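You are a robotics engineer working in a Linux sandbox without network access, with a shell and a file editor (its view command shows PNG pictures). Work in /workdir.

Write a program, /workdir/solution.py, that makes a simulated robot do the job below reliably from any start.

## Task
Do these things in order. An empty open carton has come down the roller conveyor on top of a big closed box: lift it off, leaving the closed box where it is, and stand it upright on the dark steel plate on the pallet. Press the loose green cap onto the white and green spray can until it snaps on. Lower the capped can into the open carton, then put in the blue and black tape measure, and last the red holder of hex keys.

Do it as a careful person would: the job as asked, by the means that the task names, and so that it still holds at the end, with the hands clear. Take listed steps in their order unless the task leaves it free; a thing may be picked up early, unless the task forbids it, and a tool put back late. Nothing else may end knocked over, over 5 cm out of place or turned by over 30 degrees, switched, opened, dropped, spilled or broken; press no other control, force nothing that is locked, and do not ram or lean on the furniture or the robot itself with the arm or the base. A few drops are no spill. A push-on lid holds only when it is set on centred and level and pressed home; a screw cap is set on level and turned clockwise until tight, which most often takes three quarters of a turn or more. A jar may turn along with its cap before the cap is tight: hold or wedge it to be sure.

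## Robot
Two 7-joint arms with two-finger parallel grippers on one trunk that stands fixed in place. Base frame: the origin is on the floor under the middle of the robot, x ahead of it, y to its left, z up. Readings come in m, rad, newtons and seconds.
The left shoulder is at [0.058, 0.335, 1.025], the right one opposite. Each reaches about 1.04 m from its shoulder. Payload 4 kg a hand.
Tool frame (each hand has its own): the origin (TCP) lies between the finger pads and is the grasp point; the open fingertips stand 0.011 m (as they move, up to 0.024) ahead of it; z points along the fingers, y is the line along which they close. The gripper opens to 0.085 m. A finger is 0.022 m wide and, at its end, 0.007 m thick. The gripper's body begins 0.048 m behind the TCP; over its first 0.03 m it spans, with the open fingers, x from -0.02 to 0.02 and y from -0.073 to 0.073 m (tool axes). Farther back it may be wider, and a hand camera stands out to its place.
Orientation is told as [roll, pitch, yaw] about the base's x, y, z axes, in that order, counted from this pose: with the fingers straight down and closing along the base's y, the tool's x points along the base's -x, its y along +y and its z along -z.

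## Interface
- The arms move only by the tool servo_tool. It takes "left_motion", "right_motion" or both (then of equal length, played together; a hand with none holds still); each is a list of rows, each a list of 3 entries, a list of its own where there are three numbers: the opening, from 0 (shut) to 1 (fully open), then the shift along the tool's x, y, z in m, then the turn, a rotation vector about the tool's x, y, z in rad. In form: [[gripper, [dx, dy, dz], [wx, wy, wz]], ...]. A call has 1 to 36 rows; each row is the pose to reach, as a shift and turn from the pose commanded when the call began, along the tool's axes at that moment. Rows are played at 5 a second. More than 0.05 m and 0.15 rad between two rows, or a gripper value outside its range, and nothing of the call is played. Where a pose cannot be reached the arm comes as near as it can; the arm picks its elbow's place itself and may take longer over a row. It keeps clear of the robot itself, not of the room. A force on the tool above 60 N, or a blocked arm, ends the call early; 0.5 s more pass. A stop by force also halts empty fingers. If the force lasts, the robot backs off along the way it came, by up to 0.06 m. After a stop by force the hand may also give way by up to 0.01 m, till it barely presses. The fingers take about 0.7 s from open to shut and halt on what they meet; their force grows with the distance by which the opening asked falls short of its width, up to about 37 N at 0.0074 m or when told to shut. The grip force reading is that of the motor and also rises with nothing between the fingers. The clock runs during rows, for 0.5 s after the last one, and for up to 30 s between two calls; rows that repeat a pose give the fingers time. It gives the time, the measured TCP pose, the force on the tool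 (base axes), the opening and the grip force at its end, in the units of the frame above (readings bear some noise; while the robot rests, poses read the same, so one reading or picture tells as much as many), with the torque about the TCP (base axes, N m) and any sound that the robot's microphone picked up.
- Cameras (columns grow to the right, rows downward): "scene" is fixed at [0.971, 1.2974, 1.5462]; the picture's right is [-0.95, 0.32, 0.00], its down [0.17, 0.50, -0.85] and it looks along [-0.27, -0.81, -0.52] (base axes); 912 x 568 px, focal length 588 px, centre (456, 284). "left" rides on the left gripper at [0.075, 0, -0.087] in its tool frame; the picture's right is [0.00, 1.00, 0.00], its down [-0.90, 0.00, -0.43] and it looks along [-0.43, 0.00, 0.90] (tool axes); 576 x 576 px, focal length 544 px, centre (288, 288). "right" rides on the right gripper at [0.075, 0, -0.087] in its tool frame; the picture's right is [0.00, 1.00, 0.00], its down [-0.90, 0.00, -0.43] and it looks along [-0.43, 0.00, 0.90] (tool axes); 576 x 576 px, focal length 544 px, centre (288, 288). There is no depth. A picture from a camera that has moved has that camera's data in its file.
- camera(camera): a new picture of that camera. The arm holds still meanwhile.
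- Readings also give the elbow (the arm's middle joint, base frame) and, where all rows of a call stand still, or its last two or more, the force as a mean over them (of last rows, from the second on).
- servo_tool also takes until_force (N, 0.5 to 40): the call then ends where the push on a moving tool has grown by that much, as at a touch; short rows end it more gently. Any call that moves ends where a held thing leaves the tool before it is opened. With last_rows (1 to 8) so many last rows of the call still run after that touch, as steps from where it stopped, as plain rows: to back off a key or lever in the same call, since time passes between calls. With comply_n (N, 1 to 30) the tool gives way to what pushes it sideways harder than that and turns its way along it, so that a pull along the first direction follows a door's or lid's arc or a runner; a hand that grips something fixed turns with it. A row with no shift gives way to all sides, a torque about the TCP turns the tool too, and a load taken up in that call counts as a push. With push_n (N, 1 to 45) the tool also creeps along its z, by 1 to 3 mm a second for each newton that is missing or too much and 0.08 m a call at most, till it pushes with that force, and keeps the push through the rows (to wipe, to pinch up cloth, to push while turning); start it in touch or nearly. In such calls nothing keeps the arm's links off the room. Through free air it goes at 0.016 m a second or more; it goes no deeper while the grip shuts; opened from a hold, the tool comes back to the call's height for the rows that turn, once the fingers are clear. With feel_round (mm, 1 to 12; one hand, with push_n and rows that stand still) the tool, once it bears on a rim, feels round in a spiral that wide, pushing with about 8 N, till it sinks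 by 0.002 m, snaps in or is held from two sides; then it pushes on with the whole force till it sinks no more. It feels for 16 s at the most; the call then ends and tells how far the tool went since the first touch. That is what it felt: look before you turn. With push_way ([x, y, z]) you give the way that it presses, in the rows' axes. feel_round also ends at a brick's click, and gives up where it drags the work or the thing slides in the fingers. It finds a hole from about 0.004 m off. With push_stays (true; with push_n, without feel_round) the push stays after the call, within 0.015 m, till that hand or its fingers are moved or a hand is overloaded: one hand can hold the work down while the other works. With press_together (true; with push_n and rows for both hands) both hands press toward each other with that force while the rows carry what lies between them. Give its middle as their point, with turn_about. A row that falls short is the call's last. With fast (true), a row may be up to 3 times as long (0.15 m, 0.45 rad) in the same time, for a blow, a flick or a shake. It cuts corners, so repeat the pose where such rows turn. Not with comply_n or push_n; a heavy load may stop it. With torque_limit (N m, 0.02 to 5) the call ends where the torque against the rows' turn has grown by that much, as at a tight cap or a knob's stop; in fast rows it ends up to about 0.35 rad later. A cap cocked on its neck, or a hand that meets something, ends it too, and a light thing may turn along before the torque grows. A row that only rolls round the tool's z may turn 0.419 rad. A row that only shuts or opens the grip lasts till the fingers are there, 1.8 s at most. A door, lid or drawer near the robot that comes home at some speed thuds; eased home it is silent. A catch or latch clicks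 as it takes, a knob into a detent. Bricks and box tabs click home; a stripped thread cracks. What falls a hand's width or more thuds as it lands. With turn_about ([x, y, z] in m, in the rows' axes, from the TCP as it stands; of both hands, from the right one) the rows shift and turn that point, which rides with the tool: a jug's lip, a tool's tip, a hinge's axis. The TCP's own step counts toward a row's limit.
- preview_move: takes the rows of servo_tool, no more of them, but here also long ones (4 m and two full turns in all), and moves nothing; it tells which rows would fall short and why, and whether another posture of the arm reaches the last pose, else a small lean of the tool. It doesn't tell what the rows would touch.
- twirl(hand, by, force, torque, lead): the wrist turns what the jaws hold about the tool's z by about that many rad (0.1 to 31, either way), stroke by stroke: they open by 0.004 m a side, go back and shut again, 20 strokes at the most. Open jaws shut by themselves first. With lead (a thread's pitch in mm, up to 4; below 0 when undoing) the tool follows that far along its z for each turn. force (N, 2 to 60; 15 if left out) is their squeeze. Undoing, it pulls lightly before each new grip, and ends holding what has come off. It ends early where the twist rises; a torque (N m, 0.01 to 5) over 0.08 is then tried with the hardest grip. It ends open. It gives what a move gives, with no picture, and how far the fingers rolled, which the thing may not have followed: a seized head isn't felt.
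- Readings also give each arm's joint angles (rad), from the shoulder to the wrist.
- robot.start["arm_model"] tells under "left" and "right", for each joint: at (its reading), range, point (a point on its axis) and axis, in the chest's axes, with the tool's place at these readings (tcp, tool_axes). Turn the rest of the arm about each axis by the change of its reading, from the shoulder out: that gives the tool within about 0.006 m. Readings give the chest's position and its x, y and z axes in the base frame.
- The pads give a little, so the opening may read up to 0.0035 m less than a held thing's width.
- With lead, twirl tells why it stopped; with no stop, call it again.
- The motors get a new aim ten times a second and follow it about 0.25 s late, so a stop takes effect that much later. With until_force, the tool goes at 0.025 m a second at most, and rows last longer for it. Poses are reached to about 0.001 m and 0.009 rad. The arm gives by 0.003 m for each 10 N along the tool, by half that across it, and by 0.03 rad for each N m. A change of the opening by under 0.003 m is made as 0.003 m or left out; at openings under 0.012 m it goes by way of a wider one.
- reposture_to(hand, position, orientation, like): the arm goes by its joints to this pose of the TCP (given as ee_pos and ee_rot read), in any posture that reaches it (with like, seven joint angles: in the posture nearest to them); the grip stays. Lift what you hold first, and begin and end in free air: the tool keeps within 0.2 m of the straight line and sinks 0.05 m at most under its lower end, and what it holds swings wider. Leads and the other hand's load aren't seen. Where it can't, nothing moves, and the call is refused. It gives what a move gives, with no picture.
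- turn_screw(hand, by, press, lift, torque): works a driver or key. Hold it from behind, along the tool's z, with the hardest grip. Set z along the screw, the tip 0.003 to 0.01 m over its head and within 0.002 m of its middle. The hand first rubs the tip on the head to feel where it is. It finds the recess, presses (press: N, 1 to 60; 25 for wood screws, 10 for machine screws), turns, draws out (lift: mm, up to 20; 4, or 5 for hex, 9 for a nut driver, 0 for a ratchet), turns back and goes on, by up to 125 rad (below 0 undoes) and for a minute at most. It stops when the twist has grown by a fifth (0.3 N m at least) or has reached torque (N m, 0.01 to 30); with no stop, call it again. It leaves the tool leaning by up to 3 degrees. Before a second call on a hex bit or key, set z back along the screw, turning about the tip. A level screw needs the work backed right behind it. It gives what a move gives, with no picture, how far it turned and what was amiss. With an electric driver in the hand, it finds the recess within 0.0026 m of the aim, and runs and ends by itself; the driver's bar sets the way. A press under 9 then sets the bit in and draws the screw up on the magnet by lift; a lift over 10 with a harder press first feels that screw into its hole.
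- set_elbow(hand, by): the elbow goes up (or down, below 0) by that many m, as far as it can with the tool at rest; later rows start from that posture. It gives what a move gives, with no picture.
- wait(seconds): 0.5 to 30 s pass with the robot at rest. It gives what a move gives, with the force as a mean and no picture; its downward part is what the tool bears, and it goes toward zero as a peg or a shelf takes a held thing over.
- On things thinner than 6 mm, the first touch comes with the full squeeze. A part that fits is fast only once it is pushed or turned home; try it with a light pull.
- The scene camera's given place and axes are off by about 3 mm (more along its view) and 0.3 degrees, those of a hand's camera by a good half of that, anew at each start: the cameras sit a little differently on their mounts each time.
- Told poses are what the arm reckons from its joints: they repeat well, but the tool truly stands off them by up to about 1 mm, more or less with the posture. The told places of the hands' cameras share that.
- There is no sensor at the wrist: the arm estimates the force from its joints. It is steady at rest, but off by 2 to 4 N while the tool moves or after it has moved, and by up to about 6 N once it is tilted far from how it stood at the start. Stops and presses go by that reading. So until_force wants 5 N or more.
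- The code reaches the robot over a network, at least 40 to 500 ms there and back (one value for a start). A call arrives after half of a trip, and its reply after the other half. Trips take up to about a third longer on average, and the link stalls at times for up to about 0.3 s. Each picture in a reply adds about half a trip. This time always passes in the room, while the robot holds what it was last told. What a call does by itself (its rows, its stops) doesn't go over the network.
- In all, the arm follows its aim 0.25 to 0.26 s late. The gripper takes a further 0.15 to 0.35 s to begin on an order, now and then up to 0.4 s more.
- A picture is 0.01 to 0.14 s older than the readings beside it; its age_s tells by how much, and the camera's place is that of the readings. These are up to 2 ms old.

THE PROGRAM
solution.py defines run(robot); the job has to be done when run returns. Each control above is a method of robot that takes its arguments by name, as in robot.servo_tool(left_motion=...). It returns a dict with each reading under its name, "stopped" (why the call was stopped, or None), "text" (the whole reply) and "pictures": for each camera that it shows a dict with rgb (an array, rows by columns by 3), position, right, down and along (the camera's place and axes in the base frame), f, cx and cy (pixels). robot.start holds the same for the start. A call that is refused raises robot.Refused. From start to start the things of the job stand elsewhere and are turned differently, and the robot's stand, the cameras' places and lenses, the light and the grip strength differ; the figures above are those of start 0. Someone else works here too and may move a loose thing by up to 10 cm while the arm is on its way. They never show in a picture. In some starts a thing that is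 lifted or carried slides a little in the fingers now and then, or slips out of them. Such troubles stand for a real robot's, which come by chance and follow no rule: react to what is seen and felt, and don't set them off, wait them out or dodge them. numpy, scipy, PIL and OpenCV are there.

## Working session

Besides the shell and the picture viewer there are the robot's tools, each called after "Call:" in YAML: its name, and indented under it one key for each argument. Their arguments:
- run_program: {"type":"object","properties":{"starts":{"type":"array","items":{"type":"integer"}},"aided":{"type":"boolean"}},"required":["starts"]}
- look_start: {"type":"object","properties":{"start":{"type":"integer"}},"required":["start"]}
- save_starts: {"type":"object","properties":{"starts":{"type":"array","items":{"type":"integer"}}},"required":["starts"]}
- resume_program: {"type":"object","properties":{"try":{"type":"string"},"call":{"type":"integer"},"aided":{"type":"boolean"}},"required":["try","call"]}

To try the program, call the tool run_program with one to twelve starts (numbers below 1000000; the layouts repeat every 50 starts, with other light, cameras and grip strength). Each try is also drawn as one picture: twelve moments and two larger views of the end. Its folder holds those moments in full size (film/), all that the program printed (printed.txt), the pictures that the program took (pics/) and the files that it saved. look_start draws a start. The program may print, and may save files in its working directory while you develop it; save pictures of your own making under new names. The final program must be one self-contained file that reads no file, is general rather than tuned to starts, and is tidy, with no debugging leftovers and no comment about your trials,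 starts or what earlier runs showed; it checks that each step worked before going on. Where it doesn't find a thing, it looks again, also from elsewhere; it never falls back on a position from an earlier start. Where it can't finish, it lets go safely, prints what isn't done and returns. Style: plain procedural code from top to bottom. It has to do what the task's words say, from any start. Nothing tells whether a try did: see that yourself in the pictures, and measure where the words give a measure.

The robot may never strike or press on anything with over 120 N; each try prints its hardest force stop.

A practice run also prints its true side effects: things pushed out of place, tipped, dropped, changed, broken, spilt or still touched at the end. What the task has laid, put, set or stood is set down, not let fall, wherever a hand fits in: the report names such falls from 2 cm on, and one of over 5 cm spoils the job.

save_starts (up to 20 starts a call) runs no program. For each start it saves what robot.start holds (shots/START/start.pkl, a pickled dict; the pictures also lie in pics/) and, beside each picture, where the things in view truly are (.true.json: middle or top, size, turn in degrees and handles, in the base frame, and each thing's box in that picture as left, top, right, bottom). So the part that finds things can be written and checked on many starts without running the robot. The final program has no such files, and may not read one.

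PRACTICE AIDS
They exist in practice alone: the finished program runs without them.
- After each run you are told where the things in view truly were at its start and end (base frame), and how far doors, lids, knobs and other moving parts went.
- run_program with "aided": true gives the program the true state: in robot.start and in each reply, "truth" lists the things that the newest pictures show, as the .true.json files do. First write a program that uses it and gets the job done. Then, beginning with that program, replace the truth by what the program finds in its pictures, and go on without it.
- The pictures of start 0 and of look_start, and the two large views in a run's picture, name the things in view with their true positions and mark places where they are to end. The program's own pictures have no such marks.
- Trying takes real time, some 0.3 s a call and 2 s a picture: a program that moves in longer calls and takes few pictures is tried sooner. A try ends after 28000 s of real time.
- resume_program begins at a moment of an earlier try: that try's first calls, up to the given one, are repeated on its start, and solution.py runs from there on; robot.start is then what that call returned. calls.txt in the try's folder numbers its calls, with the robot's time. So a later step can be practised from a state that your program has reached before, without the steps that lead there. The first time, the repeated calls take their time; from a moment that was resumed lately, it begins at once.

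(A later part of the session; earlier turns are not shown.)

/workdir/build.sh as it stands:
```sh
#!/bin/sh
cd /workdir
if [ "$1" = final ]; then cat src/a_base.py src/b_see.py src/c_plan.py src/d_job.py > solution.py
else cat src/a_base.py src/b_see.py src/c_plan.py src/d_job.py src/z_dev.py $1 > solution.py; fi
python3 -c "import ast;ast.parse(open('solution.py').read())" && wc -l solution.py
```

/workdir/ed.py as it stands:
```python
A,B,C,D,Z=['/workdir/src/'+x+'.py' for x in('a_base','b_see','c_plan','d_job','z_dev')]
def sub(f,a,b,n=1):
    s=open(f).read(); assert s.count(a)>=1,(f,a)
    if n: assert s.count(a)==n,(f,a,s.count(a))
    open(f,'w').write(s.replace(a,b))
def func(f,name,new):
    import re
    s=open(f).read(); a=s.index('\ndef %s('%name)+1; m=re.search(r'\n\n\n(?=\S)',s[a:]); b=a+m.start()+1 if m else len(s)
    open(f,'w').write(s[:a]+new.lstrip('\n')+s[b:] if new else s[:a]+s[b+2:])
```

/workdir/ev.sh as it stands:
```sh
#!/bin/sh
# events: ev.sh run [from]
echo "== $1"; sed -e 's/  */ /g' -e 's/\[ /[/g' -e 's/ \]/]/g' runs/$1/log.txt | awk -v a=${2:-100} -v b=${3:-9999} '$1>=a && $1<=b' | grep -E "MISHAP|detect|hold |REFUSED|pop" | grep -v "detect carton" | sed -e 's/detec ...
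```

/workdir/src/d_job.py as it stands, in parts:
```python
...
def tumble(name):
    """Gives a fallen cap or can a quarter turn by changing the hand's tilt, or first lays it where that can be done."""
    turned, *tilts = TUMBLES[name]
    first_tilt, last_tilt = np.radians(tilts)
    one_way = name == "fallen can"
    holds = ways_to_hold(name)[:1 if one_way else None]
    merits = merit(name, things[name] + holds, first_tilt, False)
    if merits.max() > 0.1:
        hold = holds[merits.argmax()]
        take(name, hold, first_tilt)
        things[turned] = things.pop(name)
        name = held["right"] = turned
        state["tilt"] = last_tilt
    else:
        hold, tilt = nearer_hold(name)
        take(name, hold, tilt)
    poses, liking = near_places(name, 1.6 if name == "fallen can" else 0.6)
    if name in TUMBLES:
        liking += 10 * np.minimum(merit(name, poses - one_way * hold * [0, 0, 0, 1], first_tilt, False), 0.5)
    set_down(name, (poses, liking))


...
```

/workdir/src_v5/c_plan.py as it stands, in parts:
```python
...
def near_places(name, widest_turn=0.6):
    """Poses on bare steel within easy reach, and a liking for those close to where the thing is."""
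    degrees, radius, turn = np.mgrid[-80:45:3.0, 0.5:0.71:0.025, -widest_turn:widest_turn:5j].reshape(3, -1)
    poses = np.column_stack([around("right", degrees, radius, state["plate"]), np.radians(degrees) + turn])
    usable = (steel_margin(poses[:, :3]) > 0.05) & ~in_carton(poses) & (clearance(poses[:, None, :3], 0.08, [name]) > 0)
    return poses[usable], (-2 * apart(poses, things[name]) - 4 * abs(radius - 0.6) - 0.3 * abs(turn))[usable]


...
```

```bash
cd /workdir && python3 - <<'E'
from ed import *
sub(D,'''near_places(name, 1.6 if name == "fallen can" else 0.6)''','''near_places(name, widest_turn=1.6)''')
sub(C,'''-widest_turn:widest_turn:5j]''','''-widest_turn:widest_turn + 0.01:0.3]''')
sub(D,'''near_places(name, widest_turn=1.6)''','''near_places(name, widest_turn=1.8)''')
E
time python3 tm2.py 40 34 32 4 28 2 0 15 16 17 19 26 | tail -40
```

```text
40 fallen can [ 0.84  0.02  0.73 -0.62] The fallen can is out of reach. 0 gap 0.078
34 fallen can [ 0.93 -0.2   0.73 -2.18] The fallen can is out of reach. 0 gap 0.054
34 fallen can [ 0.94 -0.32  0.73 -1.76] The fallen can is out of reach. 0 gap 0.053
4 lying cap [ 0.68 -0.08  0.73  0.38] The lying cap is out of reach. 0 gap 0.012
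0 fallen can [ 0.37 -0.6   0.73 -1.27] The fallen can is out of reach. 0 gap -0.033
0 fallen can [ 0.42 -0.58  0.73  1.87] The fallen can is out of reach. 0 gap -0.033
17 lying cap [0.58 0.1  0.73 0.9 ] The lying cap is out of reach. 0 gap 0.008
Counter({('upturned cap', 'ok'): 48, ('lying cap', 'ok'): 46, ('fallen can', 'ok'): 43, ('fallen can', 'The fallen can is out of reach.'): 5, ('lying cap', 'The lying cap is out of reach.'): 2})
real	0m23.133s
user	0m22.867s
sys	0m0.432s
```

```bash
cd /workdir && python3 mkres.py 042_start90 109 'carton,can,tape,key holder,cap' 'attempt(again,cap_can) and attempt(pack,"capped can","lying can") and attempt(pack,"tape","lying tape") and attempt(pack,"key holder")' && ./build.sh z_st.py && sed -n 106,111p runs/042_start90/calls.txt
```

```text
can 0.4083634113267173 [0.0175 0.9998 0.    ]
(array([ 0.752 , -0.446 ,  0.728 ,  4.6949]), array([-0.061 , -0.0589,  0.    ]))
tape 0.5589913651665867 [0.0175 0.9998 0.    ]
(array([ 0.752 , -0.446 ,  0.728 ,  4.6949]), array([-0.061 , -0.0589,  0.    ]))
key holder 0.18162992633813238 [0.0175 0.9998 0.    ]
(array([ 0.752 , -0.446 ,  0.728 ,  4.6949]), array([-0.061 , -0.0589,  0.    ]))
cap 0.43017314467757906 [0.0175 0.9998 0.    ]
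(array([ 0.752 , -0.446 ,  0.728 ,  4.6949]), array([-0.061 , -0.0589,  0.    ]))
1379 solution.py
106 219.5 s reposture_to
107 219.7 s camera
108 223.0 s reposture_to
109 223.1 s camera
110 227.0 s servo_tool
111 227.2 s camera
```

Call:
resume_program:
  try: "runs/042_start90"
  call: 109
  aided: true

```text
start 90: the program ran to its end; ended at 529 s after 144 calls; force stops 0; side effects: none; picture: runs/044_start90/film.png
truly, at the start (base frame, m): open cardboard box middle [0.364, 0.99, 0.93], turned -90.0 degrees; chain lube can middle [0.835, 0.113, 0.809], turned -69.0 degrees; tape measure middle [0.815, 0.264, 0.761], turned -149.0 degrees; hex key set middle [0.791, -0.113, 0.742], turned -38.0 degrees; cardboard box middle [0.367, 0.992, 0.695], turned -90.0 degrees
truly, at the end (base frame, m): open cardboard box middle [0.752, -0.446, 0.818], turned 89.0 degrees; steel plate top [1.14, -0.2, 0.728], turned -90.0 degrees; chain lube can middle [0.799, -0.527, 0.815], turned -146.0 degrees; tape measure middle [0.776, -0.39, 0.767], turned 179.0 degrees; hex key set middle [0.729, -0.483, 0.748], turned -91.0 degrees; cardboard box middle [0.367, 0.992, 0.695], turned -90.0 degrees; lid middle [0.799, -0.527, 0.887], turned 36.0 degrees
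resumed
The tape slipped out of the right hand.
True
```

```bash
cd /workdir && ./ev.sh 044_start90 0 | grep -v -E " can 0.[012]| cap 0.[012]|tape 0.[012]" | head -50
```

```text
== 044_start90
 223.1 !! resumed
 225.4 can 0.51 err [1.3 -1.9 0.] yaw 0 tilt 0
 228.0 can 0.49 err [1.2 -1.7 0.] yaw 0 tilt 0
 230.7 cap 0.57 err [1.4 -1.7 0.] yaw -0 tilt 180
 230.7 upturned cap 0.57 err [1.4 -1.7 0.] yaw -0 tilt 180
 230.7 lying cap 0.34 err [4.2 -1. 0.] yaw 19 tilt 180
 233.2 cap 0.57 err [1.7 -2. 0.] yaw -0 tilt 180
 233.2 upturned cap 0.57 err [1.7 -2. 0.] yaw -0 tilt 180
 275.1 lying cap 0.56 err [1.2 -3.1 13.] yaw -89 tilt 90
 278.9 lying cap 0.56 err [0.8 -2.9 13.] yaw 90 tilt 90
 313.5 cap 0.64 err [1.6 -2.2 0.] yaw 0 tilt 0
 313.5 upturned cap 0.64 err [1.6 -2.2 0.] yaw 0 tilt 0
 317.2 cap 0.57 err [0.8 -2.3 0.] yaw 0 tilt 0
 317.2 upturned cap 0.57 err [0.8 -2.3 0.] yaw 0 tilt 0
 317.2 hold cap [0. 0. 0. 0.262] tilt 45 worth 0.99
 344.7 hold capped can [0. 0. 0. 0.524] tilt 45 worth 0.60
 361.8 hold capped can [0. 0. 0. 0.524] tilt 45 worth 0.90
 406.0 capped can 0.68 err [1.9 -3.1 -7.6] yaw -0 tilt 0
 406.0 hold tape None tilt 0 worth -1.00
 406.0 hold tape [-0. -0. 0. 3.142] tilt 68 worth 0.71
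 428.5 !! The tape slipped out of the right hand.
 441.7 tape 0.44 err [-3.4 0.6 -1.6] yaw 0 tilt 1
 445.0 tape 0.52 err [-0.9 -1.9 -1.6] yaw 1 tilt 1
 445.0 hold tape [-0. -0. -0. 0.] tilt 22 worth 1.00
 485.9 tape 0.45 err [0.9 1.2 -7.6] yaw 0 tilt 1
 485.9 hold key holder [-0. 0. -0. 0.] tilt 30 worth 0.60
 528.7 key holder 0.48 err [1.7 -3.1 -7.6] yaw 0 tilt 0
```

View /workdir/runs/044_start90/film.png

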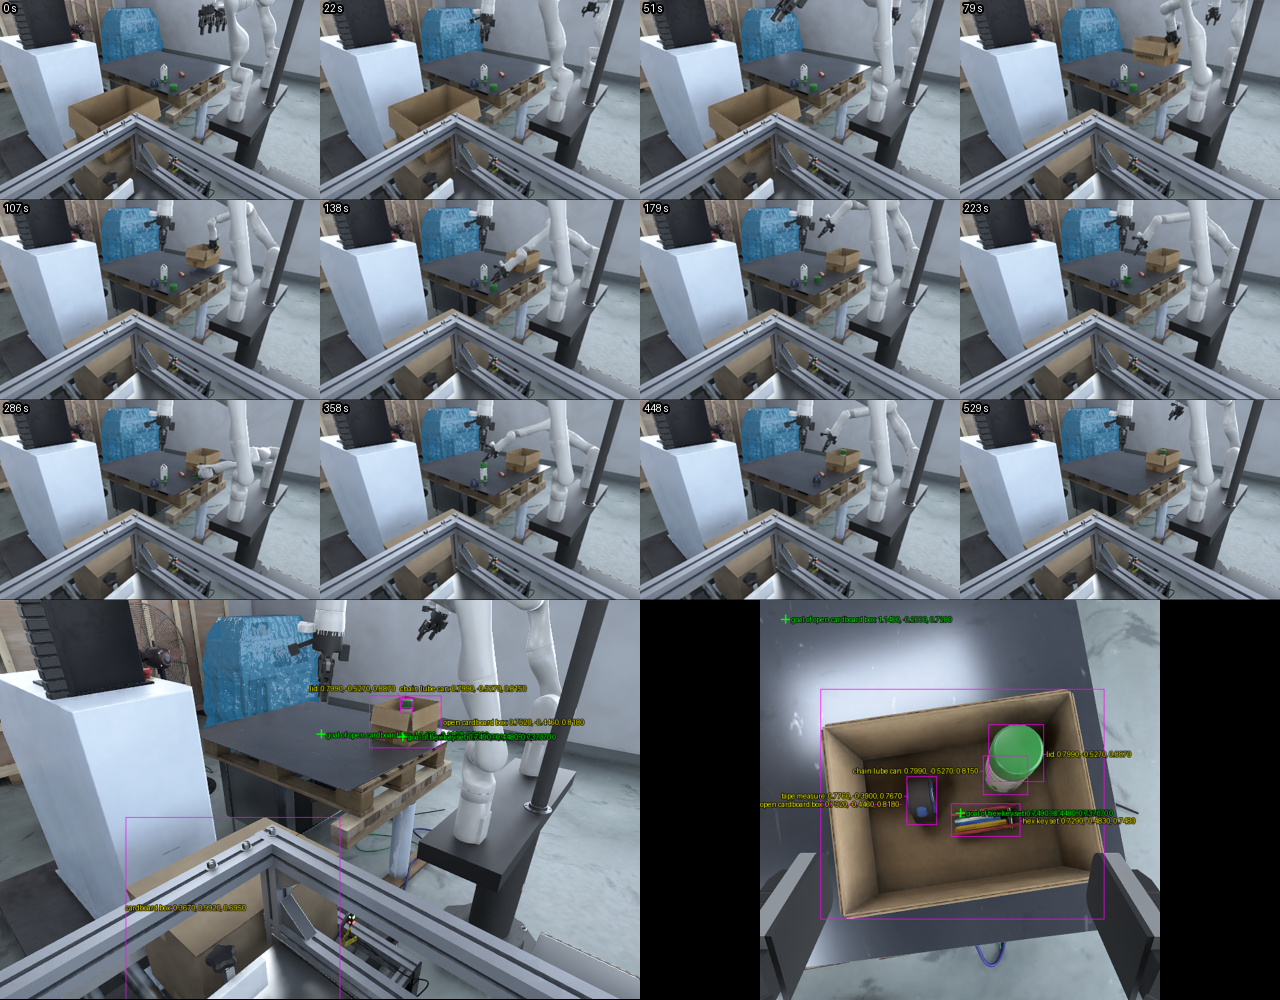

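```bash
cd /workdir && ./build.sh
```

```text
1364 solution.py
```

Call:
run_program:
  starts: [97,98,99,100,101,102,103,104,105,106,107,108]
  aided: true

```text
start 97: the program ran to its end; ended at 358 s after 164 calls; force stops 0; side effects: none; picture: runs/045_start97/film.png
truly, at the start (base frame, m): open cardboard box middle [0.922, 0.478, 0.93], turned -135.0 degrees; steel plate top [0.629, -0.912, 0.728], turned -135.0 degrees; chain lube can middle [0.45, -0.38, 0.809], turned -166.0 degrees; tape measure middle [0.785, -0.468, 0.761], turned 53.0 degrees; hex key set middle [0.542, -0.567, 0.742], turned 101.0 degrees; cardboard box middle [0.926, 0.477, 0.695], turned -135.0 degrees
truly, at the end (base frame, m): open cardboard box middle [0.327, -0.82, 0.818], turned 109.0 degrees; steel plate top [0.629, -0.912, 0.728], turned -135.0 degrees; chain lube can middle [0.342, -0.73, 0.815], turned 168.0 degrees; tape measure middle [0.365, -0.862, 0.767], turned -116.0 degrees; hex key set middle [0.302, -0.818, 0.748], turned 109.0 degrees; cardboard box middle [0.926, 0.477, 0.695], turned -135.0 degrees; lid middle [0.342, -0.73, 0.887], turned -173.0 degrees
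The tape slipped out of the right hand.
The tape slipped out of the right hand.
All done.

start 98: the program ran to its end; ended at 305 s after 126 calls; force stops 0; side effects: none; picture: runs/045_start98/film.png
truly, at the start (base frame, m): open cardboard box middle [0.922, 0.478, 0.93], turned -135.0 degrees; steel plate top [0.63, -0.912, 0.728], turned -135.0 degrees; chain lube can middle [0.552, -0.443, 0.809], turned 11.0 degrees; tape measure middle [0.67, -0.297, 0.761], turned -49.0 degrees; hex key set middle [0.395, -0.526, 0.742], turned 130.0 degrees; cardboard box middle [0.926, 0.477, 0.695], turned -135.0 degrees
truly, at the end (base frame, m): open cardboard box middle [0.366, -0.802, 0.818], turned 169.0 degrees; steel plate top [0.63, -0.912, 0.728], turned -135.0 degrees; chain lube can middle [0.299, -0.746, 0.815], turned -30.0 degrees; tape measure middle [0.413, -0.776, 0.767], turned -56.0 degrees; hex key set middle [0.349, -0.823, 0.748], turned 169.0 degrees; cardboard box middle [0.926, 0.477, 0.695], turned -135.0 degrees; lid middle [0.299, -0.746, 0.887], turned 155.0 degrees
All done.

start 99: the program ran to its end; ended at 336 s after 145 calls; force stops 0; side effects: none; picture: runs/045_start99/film.png
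truly, at the start (base frame, m): open cardboard box middle [0.922, 0.478, 0.93], turned -135.0 degrees; steel plate top [0.63, -0.912, 0.728], turned -135.0 degrees; chain lube can middle [0.448, -0.423, 0.809], turned 6.0 degrees; tape measure middle [0.771, -0.479, 0.761], turned -95.0 degrees; hex key set middle [0.633, -0.662, 0.742], turned -131.0 degrees; cardboard box middle [0.926, 0.477, 0.695], turned -135.0 degrees
truly, at the end (base frame, m): open cardboard box middle [0.325, -0.818, 0.818], turned 89.0 degrees; steel plate top [0.63, -0.912, 0.728], turned -135.0 degrees; chain lube can middle [0.369, -0.735, 0.815], turned -25.0 degrees; tape measure middle [0.369, -0.869, 0.767], turned -44.0 degrees; hex key set middle [0.287, -0.855, 0.748], turned 135.0 degrees; cardboard box middle [0.926, 0.477, 0.695], turned -135.0 degrees; lid middle [0.369, -0.735, 0.887], turned 165.0 degrees
The tape slipped out of the right hand.
All done.

start 100: the program ran to its end; ended at 329 s after 152 calls; force stops 0; side effects: none; picture: runs/045_start100/film.png
truly, at the start (base frame, m): open cardboard box middle [0.922, 0.478, 0.93], turned -135.0 degrees; steel plate top [0.63, -0.912, 0.728], turned -135.0 degrees; chain lube can middle [0.424, -0.376, 0.809], turned 140.0 degrees; tape measure middle [0.712, -0.416, 0.761], turned -97.0 degrees; hex key set middle [0.508, -0.457, 0.742], turned 40.0 degrees; cardboard box middle [0.926, 0.477, 0.695], turned -135.0 degrees
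truly, at the end (base frame, m): open cardboard box middle [0.356, -0.783, 0.818], turned 79.0 degrees; steel plate top [0.63, -0.912, 0.728], turned -135.0 degrees; chain lube can middle [0.323, -0.693, 0.815], turned 84.0 degrees; tape measure middle [0.317, -0.812, 0.767], turned -56.0 degrees; hex key set middle [0.381, -0.776, 0.748], turned -100.0 degrees; cardboard box middle [0.926, 0.477, 0.695], turned -135.0 degrees; lid middle [0.323, -0.693, 0.887], turned 158.0 degrees
The carton slipped out of the right hand.
All done.

start 101: the program ran to its end; ended at 285 s after 129 calls; force stops 0; side effects: none; picture: runs/045_start101/film.png
truly, at the start (base frame, m): open cardboard box middle [0.922, 0.407, 0.93], turned -135.0 degrees; steel plate top [0.63, -0.983, 0.728], turned -135.0 degrees; chain lube can middle [0.453, -0.566, 0.809], turned 7.0 degrees; tape measure middle [0.764, -0.466, 0.761], turned 107.0 degrees; hex key set middle [0.652, -0.571, 0.742], turned 106.0 degrees; cardboard box middle [0.926, 0.407, 0.695], turned -135.0 degrees
truly, at the end (base frame, m): open cardboard box middle [0.322, -0.803, 0.818], turned 129.0 degrees; steel plate top [0.63, -0.983, 0.728], turned -135.0 degrees; chain lube can middle [0.232, -0.775, 0.815], turned -59.0 degrees; tape measure middle [0.339, -0.88, 0.767], turned 83.0 degrees; hex key set middle [0.33, -0.783, 0.748], turned 129.0 degrees; cardboard box middle [0.926, 0.407, 0.695], turned -135.0 degrees; lid middle [0.232, -0.775, 0.887], turned 129.0 degrees
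All done.

start 102: the program ran to its end; ended at 313 s after 144 calls; force stops 0; side effects: none; picture: runs/045_start102/film.png
truly, at the start (base frame, m): open cardboard box middle [0.922, 0.478, 0.93], turned -135.0 degrees; steel plate top [0.629, -0.912, 0.728], turned -135.0 degrees; chain lube can middle [0.506, -0.54, 0.809], turned -80.0 degrees; tape measure middle [0.85, -0.486, 0.761], turned -113.0 degrees; hex key set middle [0.734, -0.591, 0.742], turned -25.0 degrees; cardboard box middle [0.926, 0.477, 0.695], turned -135.0 degrees
truly, at the end (base frame, m): open cardboard box middle [0.371, -0.776, 0.818], turned 139.0 degrees; steel plate top [0.629, -0.912, 0.728], turned -135.0 degrees; chain lube can middle [0.282, -0.759, 0.815], turned -134.0 degrees; tape measure middle [0.381, -0.829, 0.767], turned -176.0 degrees; hex key set middle [0.382, -0.751, 0.748], turned -131.0 degrees; cardboard box middle [0.926, 0.477, 0.695], turned -135.0 degrees; lid middle [0.282, -0.759, 0.887], turned 125.0 degrees
All done.

start 103: the program ran to its end; ended at 254 s after 126 calls; force stops 0; side effects: none; picture: runs/045_start103/film.png
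truly, at the start (base frame, m): open cardboard box middle [0.887, 0.443, 0.93], turned -135.0 degrees; steel plate top [0.594, -0.947, 0.728], turned -135.0 degrees; chain lube can middle [0.518, -0.609, 0.809], turned 93.0 degrees; tape measure middle [0.798, -0.507, 0.761], turned -172.0 degrees; hex key set middle [0.696, -0.624, 0.742], turned 148.0 degrees; cardboard box middle [0.89, 0.442, 0.695], turned -135.0 degrees
truly, at the end (base frame, m): open cardboard box middle [0.325, -0.811, 0.818], turned 119.0 degrees; steel plate top [0.594, -0.947, 0.728], turned -135.0 degrees; chain lube can middle [0.327, -0.719, 0.815], turned 108.0 degrees; tape measure middle [0.357, -0.863, 0.767], turned 75.0 degrees; hex key set middle [0.292, -0.806, 0.748], turned 119.0 degrees; cardboard box middle [0.89, 0.442, 0.695], turned -135.0 degrees; lid middle [0.327, -0.719, 0.887], turned -151.0 degrees
All done.

start 104: the program ran to its end; ended at 475 s after 254 calls; force stops 0; side effects: none; picture: runs/045_start104/film.png
truly, at the start (base frame, m): open cardboard box middle [0.364, 0.84, 0.93], turned -90.0 degrees; steel plate top [1.14, -0.35, 0.728], turned -90.0 degrees; chain lube can middle [0.598, -0.154, 0.809], turned -11.0 degrees; tape measure middle [0.724, -0.151, 0.761], turned -15.0 degrees; hex key set middle [0.884, -0.205, 0.742], turned -164.0 degrees; cardboard box middle [0.367, 0.842, 0.695], turned -90.0 degrees
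truly, at the end (base frame, m): open cardboard box middle [0.739, -0.49, 0.818], turned 99.0 degrees; steel plate top [1.14, -0.35, 0.728], turned -90.0 degrees; chain lube can middle [0.696, -0.61, 0.815], turned -22.0 degrees; hex key set middle [0.661, -0.054, 0.742], turned -155.0 degrees; cardboard box middle [0.367, 0.842, 0.695], turned -90.0 degrees; lid middle [0.696, -0.61, 0.887], turned -116.0 degrees
The key holder is no longer where it was.
The fingers met something on their way to the key holder.
The key holder did not come to rest where it should.
The carton does not stand upright on the plate.
The carton does not stand upright on the plate.
The carton does not stand upright on the plate.
The carton does not stand upright on the plate.
The carton does not stand upright on the plate.
The carton does not stand upright on the plate.
The carton does not stand upright on the plate.
Not done: packing the hex keys

start 105: the program ran to its end; ended at 326 s after 162 calls; force stops 0; side effects: none; picture: runs/045_start105/film.png
truly, at the start (base frame, m): open cardboard box middle [0.887, 0.443, 0.93], turned -135.0 degrees; steel plate top [0.594, -0.947, 0.728], turned -135.0 degrees; chain lube can middle [0.305, -0.561, 0.809], turned 46.0 degrees; tape measure middle [0.519, -0.437, 0.761], turned -92.0 degrees; hex key set middle [0.422, -0.589, 0.742], turned 57.0 degrees; cardboard box middle [0.89, 0.442, 0.695], turned -135.0 degrees
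truly, at the end (base frame, m): open cardboard box middle [0.292, -0.896, 0.818], turned 69.0 degrees; steel plate top [0.594, -0.947, 0.728], turned -135.0 degrees; chain lube can middle [0.282, -0.803, 0.815], turned 26.0 degrees; tape measure middle [0.22, -0.959, 0.75], turned -153.0 degrees; hex key set middle [0.308, -0.903, 0.748], turned 69.0 degrees; cardboard box middle [0.89, 0.442, 0.695], turned -135.0 degrees; lid middle [0.282, -0.803, 0.887], turned 159.0 degrees
The tape slipped out of the right hand.
The tape slipped out of the right hand.
All done.

start 106: the program ran to its end; ended at 281 s after 128 calls; force stops 0; side effects: none; picture: runs/045_start106/film.png
truly, at the start (base frame, m): open cardboard box middle [0.922, 0.478, 0.93], turned -135.0 degrees; steel plate top [0.63, -0.912, 0.728], turned -135.0 degrees; chain lube can middle [0.528, -0.37, 0.809], turned 62.0 degrees; tape measure middle [0.657, -0.528, 0.761], turned 171.0 degrees; hex key set middle [0.466, -0.552, 0.742], turned -125.0 degrees; cardboard box middle [0.926, 0.477, 0.695], turned -135.0 degrees
truly, at the end (base frame, m): open cardboard box middle [0.308, -0.819, 0.818], turned 119.0 degrees; steel plate top [0.63, -0.912, 0.728], turned -135.0 degrees; chain lube can middle [0.231, -0.773, 0.815], turned -43.0 degrees; tape measure middle [0.301, -0.872, 0.767], turned 165.0 degrees; hex key set middle [0.323, -0.794, 0.748], turned 120.0 degrees; cardboard box middle [0.926, 0.477, 0.695], turned -135.0 degrees; lid middle [0.231, -0.773, 0.887], turned 106.0 degrees
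All done.

start 107: the program ran to its end; ended at 295 s after 132 calls; force stops 0; side effects: none; picture: runs/045_start107/film.png
truly, at the start (base frame, m): open cardboard box middle [0.922, 0.478, 0.93], turned -135.0 degrees; steel plate top [0.63, -0.912, 0.728], turned -135.0 degrees; chain lube can middle [0.379, -0.428, 0.809], turned 177.0 degrees; tape measure middle [0.752, -0.476, 0.761], turned -11.0 degrees; hex key set middle [0.702, -0.331, 0.742], turned -88.0 degrees; cardboard box middle [0.926, 0.477, 0.695], turned -135.0 degrees
truly, at the end (base frame, m): open cardboard box middle [0.354, -0.794, 0.818], turned 79.0 degrees; steel plate top [0.63, -0.912, 0.728], turned -135.0 degrees; chain lube can middle [0.324, -0.702, 0.815], turned 136.0 degrees; tape measure middle [0.334, -0.85, 0.767], turned -56.0 degrees; hex key set middle [0.383, -0.779, 0.748], turned -101.0 degrees; cardboard box middle [0.926, 0.477, 0.695], turned -135.0 degrees; lid middle [0.324, -0.702, 0.887], turned 159.0 degrees
All done.

start 108: the program ran to its end; ended at 555 s after 308 calls; force stops 0; side effects: lube on the floor; lube/cap on the floor; lube was dropped, not set down; picture: runs/045_start108/film.png
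truly, at the start (base frame, m): open cardboard box middle [0.922, 0.478, 0.93], turned -135.0 degrees; steel plate top [0.63, -0.912, 0.728], turned -135.0 degrees; chain lube can middle [0.401, -0.374, 0.809], turned -83.0 degrees; tape measure middle [0.602, -0.402, 0.761], turned -35.0 degrees; hex key set middle [0.446, -0.617, 0.742], turned 85.0 degrees; cardboard box middle [0.926, 0.477, 0.695], turned -135.0 degrees
truly, at the end (base frame, m): open cardboard box middle [0.295, -0.882, 0.818], turned 69.0 degrees; steel plate top [0.63, -0.912, 0.728], turned -135.0 degrees; chain lube can middle [0.19, -0.228, 0.033], turned -33.0 degrees; tape measure middle [0.602, -0.402, 0.761], turned -35.0 degrees; hex key set middle [0.451, -0.625, 0.742], turned 80.0 degrees; cardboard box middle [0.926, 0.477, 0.695], turned -135.0 degrees
The capped can slipped out of the right hand.
The capped can slipped out of the right hand.
The capped can is nowhere to be seen.
The capped can is nowhere to be seen.
The capped can is nowhere to be seen.
The capped can is nowhere to be seen.
The capped can is nowhere to be seen.
The capped can is nowhere to be seen.
The capped can is nowhere to be seen.
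The capped can is nowhere to be seen.
Not done: packing the can, packing the tape measure, packing the hex keys
```

```bash
cd /workdir && sed -e 's/  */ /g' runs/045_start104/log.txt | awk '$1>=232 && $1<=385' | grep -v -E "PIC" | cut -c1-170 | sed -e 's/servo //' | head -100
```

```text
 232.9 #108 repos r 0 [ 0.682 -0.501 1.24 ] w0.0853/0 F [-0. 1. -1.] q [-0.3 0.4 0. 0.8 -0. 1.3 0. ] 
 232.9 detect carton 0.40 [ 0.751 -0.519 0.727 1.56 ] err [-5.3 -0.2 -0.7] yaw 0 tilt 0
 232.9 detect tape 0.42 [ 0.772 -0.543 0.727 -0.043] err [-1.9 -0.4 -6.7] yaw -1 tilt 1
 232.9 detect lying tape 0.05 [ 0.537 -0.567 0.727 5.542] err [-237.3 -23.8 -6.7] yaw -41 tilt 1
 232.9 STEP pack key holder
 232.9 hold key holder [-0. -0. -0. 0.] tilt 22 worth -0.04
 232.9 hold key holder [-0. -0. -0. 0.] tilt 30 worth 0.99
 236.3 #110 r 1 [ 0.682 -0.501 1.24 ] w0.0704/0 F [-0. 1. -1.] q [-0.3 0.4 0. 0.8 -0. 1.3 0. ] 
 239.7 #111 r 10 [ 0.846 -0.217 0.977] w0.0704/0 F [1. 2. 0.] q [ 0.1 0.9 -0.1 0.8 0. 0.9 0.1] 
 239.7 refit key holder 0.57 [ 0.884 -0.204 0.727 0.275] err [-0.1 0.9 -0.7] yaw -0 tilt 0
 242.4 #113 r 4 [ 0.849 -0.212 0.821] w0.0704/0 F [-0. 1. -1.] q [ 0.1 1.1 -0.1 1. 0. 0.6 0.2] 
 242.4 refit key holder 0.56 [ 0.885 -0.204 0.727 0.276] err [ 1. 0.7 -0.7] yaw -0 tilt 0
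 243.8 #115 r 1 [ 0.849 -0.216 0.821] w0.0704/0 F [-0. 3. -1.] q [ 0.1 1.1 -0.1 1. 0. 0.6 0.2] 
 247.5 #116 r 15 [ 0.885 -0.204 0.756] w0.0704/0 F [-2. 1. 0.] q [ 0.1 1.2 -0.1 0.8 0. 0.6 0.2] 
 249.0 #117 r 1 [ 0.885 -0.204 0.757] w0.0360/38 F [-2. 2. 0.] q [ 0.1 1.2 -0.1 0.8 0. 0.6 0.2] 
 250.7 #118 r 5 [ 0.885 -0.203 0.802] w0.0360/38 F [ 1. 1. -3.] q [ 0.1 1.2 -0.1 0.8 0. 0.7 0.2] 
 254.8 #119 r 17 [ 0.654 -0.263 0.8 ] w0.0360/38 F [ 0. 2. -2.] q [ 0.4 0.8 0.3 1.9 0.1 0.1 -0.5] 
 256.9 #120 r 7 [ 0.654 -0.264 0.768] w0.0360/38 F [-0. 1. -1.] q [ 0.4 0.8 0.3 1.9 0.1 -0. -0.5] 
 259.4 #121 r 33 [ 0.654 -0.263 0.756] w0.0360/38 F [-0. 2. 0.] q [ 0.4 0.8 0.3 1.9 0.1 -0. -0.5] stopped in row 10 (right hand): the force on the tool changed by a
 260.9 #122 r 1 [ 0.654 -0.263 0.756] w0.0504/0 F [ 0. 2. -0.] q [ 0.4 0.8 0.3 1.9 0. -0. -0.5] 
 263.4 #123 r 9 [ 0.652 -0.262 0.974] w0.0504/0 F [-0. -1. 0.] q [ 0.4 0.4 0.3 1.7 0.1 0.5 -0.4] 
 264.9 #124 r 1 [ 0.653 -0.262 0.973] w0.0853/0 F [-0. -1. 1.] q [ 0.4 0.5 0.3 1.7 0.1 0.5 -0.4] 
 268.0 #125 repos r 0 [ 0.637 -0.264 1.167] w0.0853/0 F [ 1. 0. -2.] q [ 0.1 0.3 0. 1.1 -0. 1.3 0. ] 
 268.0 detect key holder 0.49 [ 0.653 -0.263 0.727 2.972] err [-0.3 1.2 -0.7] yaw 0 tilt 0
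 271.7 #127 repos r 0 [ 0.606 -0.269 0.992] w0.0853/0 F [ 1. 3. -1.] q [ 0.1 0.3 -0. 1.8 -0. 0.5 0. ] 
 271.7 detect key holder 0.45 [ 0.654 -0.263 0.727 -0.172] err [ 1. 1.1 -0.7] yaw 0 tilt 0
 271.7 hold key holder [-0. 0. -0. 0.] tilt 8 worth 0.17
 275.2 #129 r 1 [ 0.606 -0.269 0.992] w0.0704/0 F [ 0. 3. -2.] q [ 0.1 0.3 -0. 1.8 0. 0.5 0. ] 
 276.7 #130 r 4 [ 0.643 -0.261 0.978] w0.0704/0 F [-0. 1. 0.] q [ 0.2 0.6 0.1 1.2 -0. 1.2 -0.3] 
 276.7 refit key holder 0.56 [ 0.654 -0.262 0.727 -0.173] err [ 0.8 1.7 -0.7] yaw 0 tilt 0
 278.7 #132 r 4 [ 0.644 -0.26 0.83 ] w0.0704/0 F [ 0. 1. -1.] q [ 0.2 0.8 0.1 1.4 -0. 0.8 -0.3] 
 278.7 refit key holder 0.58 [ 0.695 -0.282 0.727 -0.179] err [-7.3 3.2 -0.7] yaw -0 tilt 0
 278.7 MISHAP The key holder is no longer where it was.
 280.9 #134 r 5 [ 0.644 -0.26 0.977] w0.0704/0 F [-1. 2. -3.] q [ 0.2 0.6 0.1 1.2 -0. 1.2 -0.3] 
 282.1 #135 r 1 [ 0.644 -0.26 0.977] w0.0853/0 F [-1. 1. -2.] q [ 0.2 0.6 0.1 1.2 -0. 1.2 -0.3] 
 285.0 #136 repos r 0 [ 0.682 -0.5 1.24 ] w0.0853/0 F [-2. 1. 0.] q [-0.3 0.4 0. 0.8 -0. 1.3 0. ] 
 285.0 detect carton 0.41 [ 0.751 -0.519 0.727 1.56 ] err [-4.9 -0.3 -0.7] yaw 0 tilt 0
 288.4 #138 repos r 0 [ 0.638 -0.264 1.167] w0.0853/0 F [ 0. 1. -0.] q [ 0.1 0.4 -0. 1.1 -0. 1.3 0. ] 
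 288.4 detect key holder 0.52 [ 0.735 -0.3 0.727 -0.167] err [-0.4 0.3 -0.7] yaw 0 tilt 0
 292.0 #140 repos r 0 [ 0.688 -0.303 0.992] w0.0853/0 F [ 0. 2. -1.] q [ 0.1 0.5 0. 1.5 -0. 0.6 0. ] 
 292.0 detect key holder 0.45 [ 0.735 -0.299 0.727 -0.176] err [-0. 0.7 -0.7] yaw -0 tilt 0
 292.0 hold key holder None tilt 0 worth -1.00
 292.0 hold key holder [-0.018 0.003 -0. -0.559] tilt 38 worth 0.06
 295.1 #142 r 7 [ 0.682 -0.265 0.977] w0.0853/0 F [ 1. 1. -1.] q [ 0.8 0.7 0.7 1.5 0.2 0.8 -1.1] 
 295.1 refit key holder 0.56 [ 0.736 -0.299 0.727 -0.178] err [ 0.7 0.5 -0.7] yaw -0 tilt 0
 297.0 #144 r 4 [ 0.685 -0.266 0.816] w0.0853/0 F [-1. 1. -0.] q [ 0.8 0.9 0.7 1.6 0.2 0.4 -1.3] 
 297.0 refit key holder 0.55 [ 0.735 -0.3 0.727 -0.178] err [ 0.1 0.2 -0.7] yaw -0 tilt 0
 298.6 #146 r 1 [ 0.683 -0.265 0.816] w0.0853/0 F [ 0. 1. -1.] q [ 0.8 0.9 0.7 1.6 0.2 0.4 -1.3] 
 302.4 #147 r 16 [ 0.717 -0.297 0.756] w0.0853/0 F [-1. 2. 1.] q [ 0.7 1.1 0.6 1.5 0.1 0.3 -1.3] 
 304.3 #148 r 1 [ 0.717 -0.297 0.757] w0.0360/38 F [0. 2. 2.] q [ 0.7 1.1 0.6 1.5 0.1 0.3 -1.3] 
 306.4 #149 r 3 [ 0.717 -0.295 0.801] w0.0360/38 F [-1. -0. -3.] q [ 0.7 1. 0.6 1.5 0.2 0.4 -1.2] 
 310.3 #150 r 16 [ 0.653 -0.262 0.8 ] w0.0360/38 F [-0. 4. -2.] q [ 0.6 0.8 0.5 2. 0.2 -0.2 -0.8] 
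 312.0 #151 r 7 [ 0.653 -0.262 0.787] w0.0360/38 F [-1. 1. -2.] q [ 0.6 0.8 0.5 2. 0.2 -0.2 -0.8] stopped in row 5 (right hand): the force on the tool changed by as
 313.9 #152 r 33 [ 0.654 -0.262 0.778] w0.0360/38 F [-1. 3. -3.] q [ 0.6 0.9 0.5 2. 0.2 -0.2 -0.8] stopped in row 6 (right hand): the force on the tool changed by a
 315.2 #153 r 1 [ 0.654 -0.261 0.778] w0.0500/0 F [-2. 3. -2.] q [ 0.6 0.9 0.5 2. 0.2 -0.2 -0.8] 
 317.5 #154 r 8 [ 0.653 -0.263 0.974] w0.0504/0 F [-1. 0. -1.] q [ 0.5 0.4 0.4 1.8 0.3 0.3 -0.6] 
 319.7 #155 r 1 [ 0.653 -0.264 0.972] w0.0853/0 F [-1. 0. 0.] q [ 0.5 0.4 0.4 1.8 0.3 0.3 -0.6] 
 323.4 #156 repos r 0 [ 0.637 -0.264 1.167] w0.0853/0 F [ 0. 0. -2.] q [ 0.1 0.4 0. 1.1 -0. 1.3 0. ] 
 323.4 detect key holder 0.50 [ 0.676 -0.266 0.727 -0.151] err [-1.3 0.8 -0.7] yaw 0 tilt 0
 327.0 #158 repos r 0 [ 0.629 -0.271 0.992] w0.0853/0 F [1. 3. 1.] q [ 0.1 0.4 0. 1.7 -0. 0.5 0. ] 
 327.0 detect key holder 0.44 [ 0.678 -0.266 0.727 2.987] err [ 0.6 1. -0.7] yaw 0 tilt 0
 327.0 hold key holder [-0. 0. 0. 3.142] tilt 8 worth 0.17
 330.1 #160 r 1 [ 0.629 -0.272 0.992] w0.0704/0 F [1. 3. 1.] q [ 0.1 0.4 0. 1.7 -0. 0.5 0. ] 
 331.8 #161 r 4 [ 0.667 -0.264 0.976] w0.0704/0 F [ 0. 2. -0.] q [ 0.2 0.7 0.1 1.1 -0. 1.2 -0.2] 
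 331.8 refit key holder 0.54 [ 0.677 -0.266 0.727 2.988] err [-0.2 1.4 -0.7] yaw 0 tilt 0
 333.8 #163 r 4 [ 0.666 -0.263 0.83 ] w0.0704/0 F [-0. 3. 3.] q [ 0.2 0.8 0.1 1.3 -0.1 0.8 -0.2] 
 333.8 refit key holder 0.56 [ 0.677 -0.266 0.727 2.985] err [-0.3 1.2 -0.7] yaw 0 tilt 0
 335.2 #165 r 1 [ 0.666 -0.265 0.831] w0.0700/0 F [-0. 4. 0.] q [ 0.2 0.8 0.1 1.3 -0.1 0.8 -0.2] 
 336.8 #166 r 16 [ 0.669 -0.266 0.819] w0.0704/0 F [ 0. 1. -0.] q [ 0.2 0.8 0.1 1.3 -0.1 0.8 -0.2] stopped in row 5 (right hand): the force on the tool changed by a
 336.8 MISHAP The fingers met something on their way to the key holder.
 338.7 #167 r 6 [ 0.668 -0.267 0.977] w0.0704/0 F [ 0. 1. -1.] q [ 0.2 0.7 0.1 1.1 -0. 1.2 -0.2] 
 340.2 #168 r 1 [ 0.668 -0.267 0.978] w0.0853/0 F [ 0. 1. -1.] q [ 0.2 0.7 0.1 1.1 -0. 1.2 -0.2] 
 342.2 #169 repos r 0 [ 0.682 -0.502 1.24 ] w0.0853/0 F [-1. 2. -2.] q [-0.3 0.4 0. 0.8 -0. 1.3 0. ] 
 342.2 detect carton 0.42 [ 0.74 -0.491 0.727 1.731] err [ 0.8 -1.3 -0.7] yaw 0 tilt 0
 345.1 #171 repos r 0 [ 0.639 -0.27 1.166] w0.0853/0 F [-0. -2. 0.] q [ 0.1 0.3 -0. 1.2 0. 1.2 0. ] 
 345.1 detect key holder 0.50 [ 0.676 -0.266 0.727 2.991] err [-1.1 1.3 -0.7] yaw 0 tilt 0
 348.4 #173 repos r 0 [ 0.629 -0.271 0.992] w0.0853/0 F [0. 1. 1.] q [ 0.1 0.4 -0. 1.7 0. 0.5 0. ] 
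 348.4 detect key holder 0.45 [ 0.677 -0.266 0.727 2.988] err [-0.1 1.1 -0.7] yaw 0 tilt 0
 348.4 hold key holder None tilt 0 worth -1.00
 348.4 hold key holder [-1.200e-02 2.000e-03 0.000e+00 2.793e+00] tilt 30 worth 0.98
 351.2 #175 r 5 [ 0.632 -0.246 0.978] w0.0853/0 F [2. 1. 1.] q [ 0.8 0.5 0.6 1.6 0.1 0.7 -0.8] 
 351.2 refit key holder 0.57 [ 0.677 -0.265 0.727 2.986] err [-0.3 1.7 -0.7] yaw 0 tilt 0
 353.2 #177 r 4 [ 0.633 -0.246 0.821] w0.0853/0 F [-0. 1. 1.] q [ 0.7 0.8 0.6 1.8 0. 0.3 -0.9] 
 353.2 refit key holder 0.56 [ 0.677 -0.266 0.727 2.985] err [-0. 1.3 -0.7] yaw 0 tilt 0
 354.6 #179 r 1 [ 0.632 -0.246 0.821] w0.0853/0 F [-0. 0. 1.] q [ 0.7 0.8 0.6 1.8 0. 0.3 -0.9] 
 358.3 #180 r 15 [ 0.665 -0.264 0.756] w0.0853/0 F [-1. 2. 2.] q [ 0.6 0.9 0.5 1.7 0. 0.2 -0.9] 
 360.0 #181 r 1 [ 0.666 -0.263 0.758] w0.0360/38 F [-0. 2. 4.] q [ 0.6 0.9 0.5 1.7 0. 0.2 -0.9] 
 361.3 #182 r 3 [ 0.664 -0.264 0.799] w0.0360/38 F [-1. 2. -2.] q [ 0.6 0.8 0.5 1.7 0. 0.3 -0.8] 
 365.8 #183 r 19 [ 0.647 -0.061 0.801] w0.0360/38 F [-1. 1. -3.] q [ 0.4 0.8 -0. 1.7 0. 0.1 -0. ] 
 367.9 #184 r 7 [ 0.648 -0.061 0.768] w0.0360/38 F [-1. 1. -2.] q [ 0.4 0.9 -0. 1.7 0. 0.1 -0. ] 
 370.2 #185 r 33 [ 0.648 -0.061 0.758] w0.0360/38 F [-0. 0. -0.] q [ 0.4 0.9 -0. 1.7 0. 0. -0. ] stopped in row 8 (right hand): the force on the tool changed by as 
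 371.7 #186 r 1 [ 0.648 -0.061 0.758] w0.0504/0 F [-0. 0. -1.] q [ 0.4 0.9 -0. 1.7 0. 0. -0. ] 
 374.3 #187 r 9 [ 0.646 -0.061 0.973] w0.0504/0 F [-1. 1. -2.] q [ 0.4 0.5 -0. 1.5 0. 0.6 -0. ] 
 375.8 #188 r 1 [ 0.647 -0.061 0.973] w0.0853/0 F [-1. 1. -2.] q [ 0.4 0.5 -0. 1.5 0. 0.6 -0. ] 
 378.1 #189 repos r 0 [ 0.594 -0.085 1.164] w0.0853/0 F [ 1. 3. -2.] q [ 0.4 0.3 -0. 1.3 0. 1.1 0. ] 
 378.1 detect key holder 0.47 [ 0.661 -0.055 0.727 0.448] err [-0.4 0.4 -0.7] yaw 1 tilt 0
 381.1 #191 repos r 0 [ 0.618 -0.074 0.992] w0.0853/0 F [ 0. -0. 2.] q [ 0.4 0.4 -0. 1.6 0. 0.6 -0. ] 
 381.1 detect key holder 0.47 [ 0.661 -0.055 0.727 0.443] err [-0.1 0.3 -0.7] yaw 0 tilt 0
 381.1 hold key holder [-0. -0. -0. 0.] tilt 8 worth 0.16
 384.6 #193 r 1 [ 0.618 -0.074 0.992] w0.0704/0 F [ 0. -0. 2.] q [ 0.4 0.4 -0. 1.6 0. 0.6 -0. ] 
```

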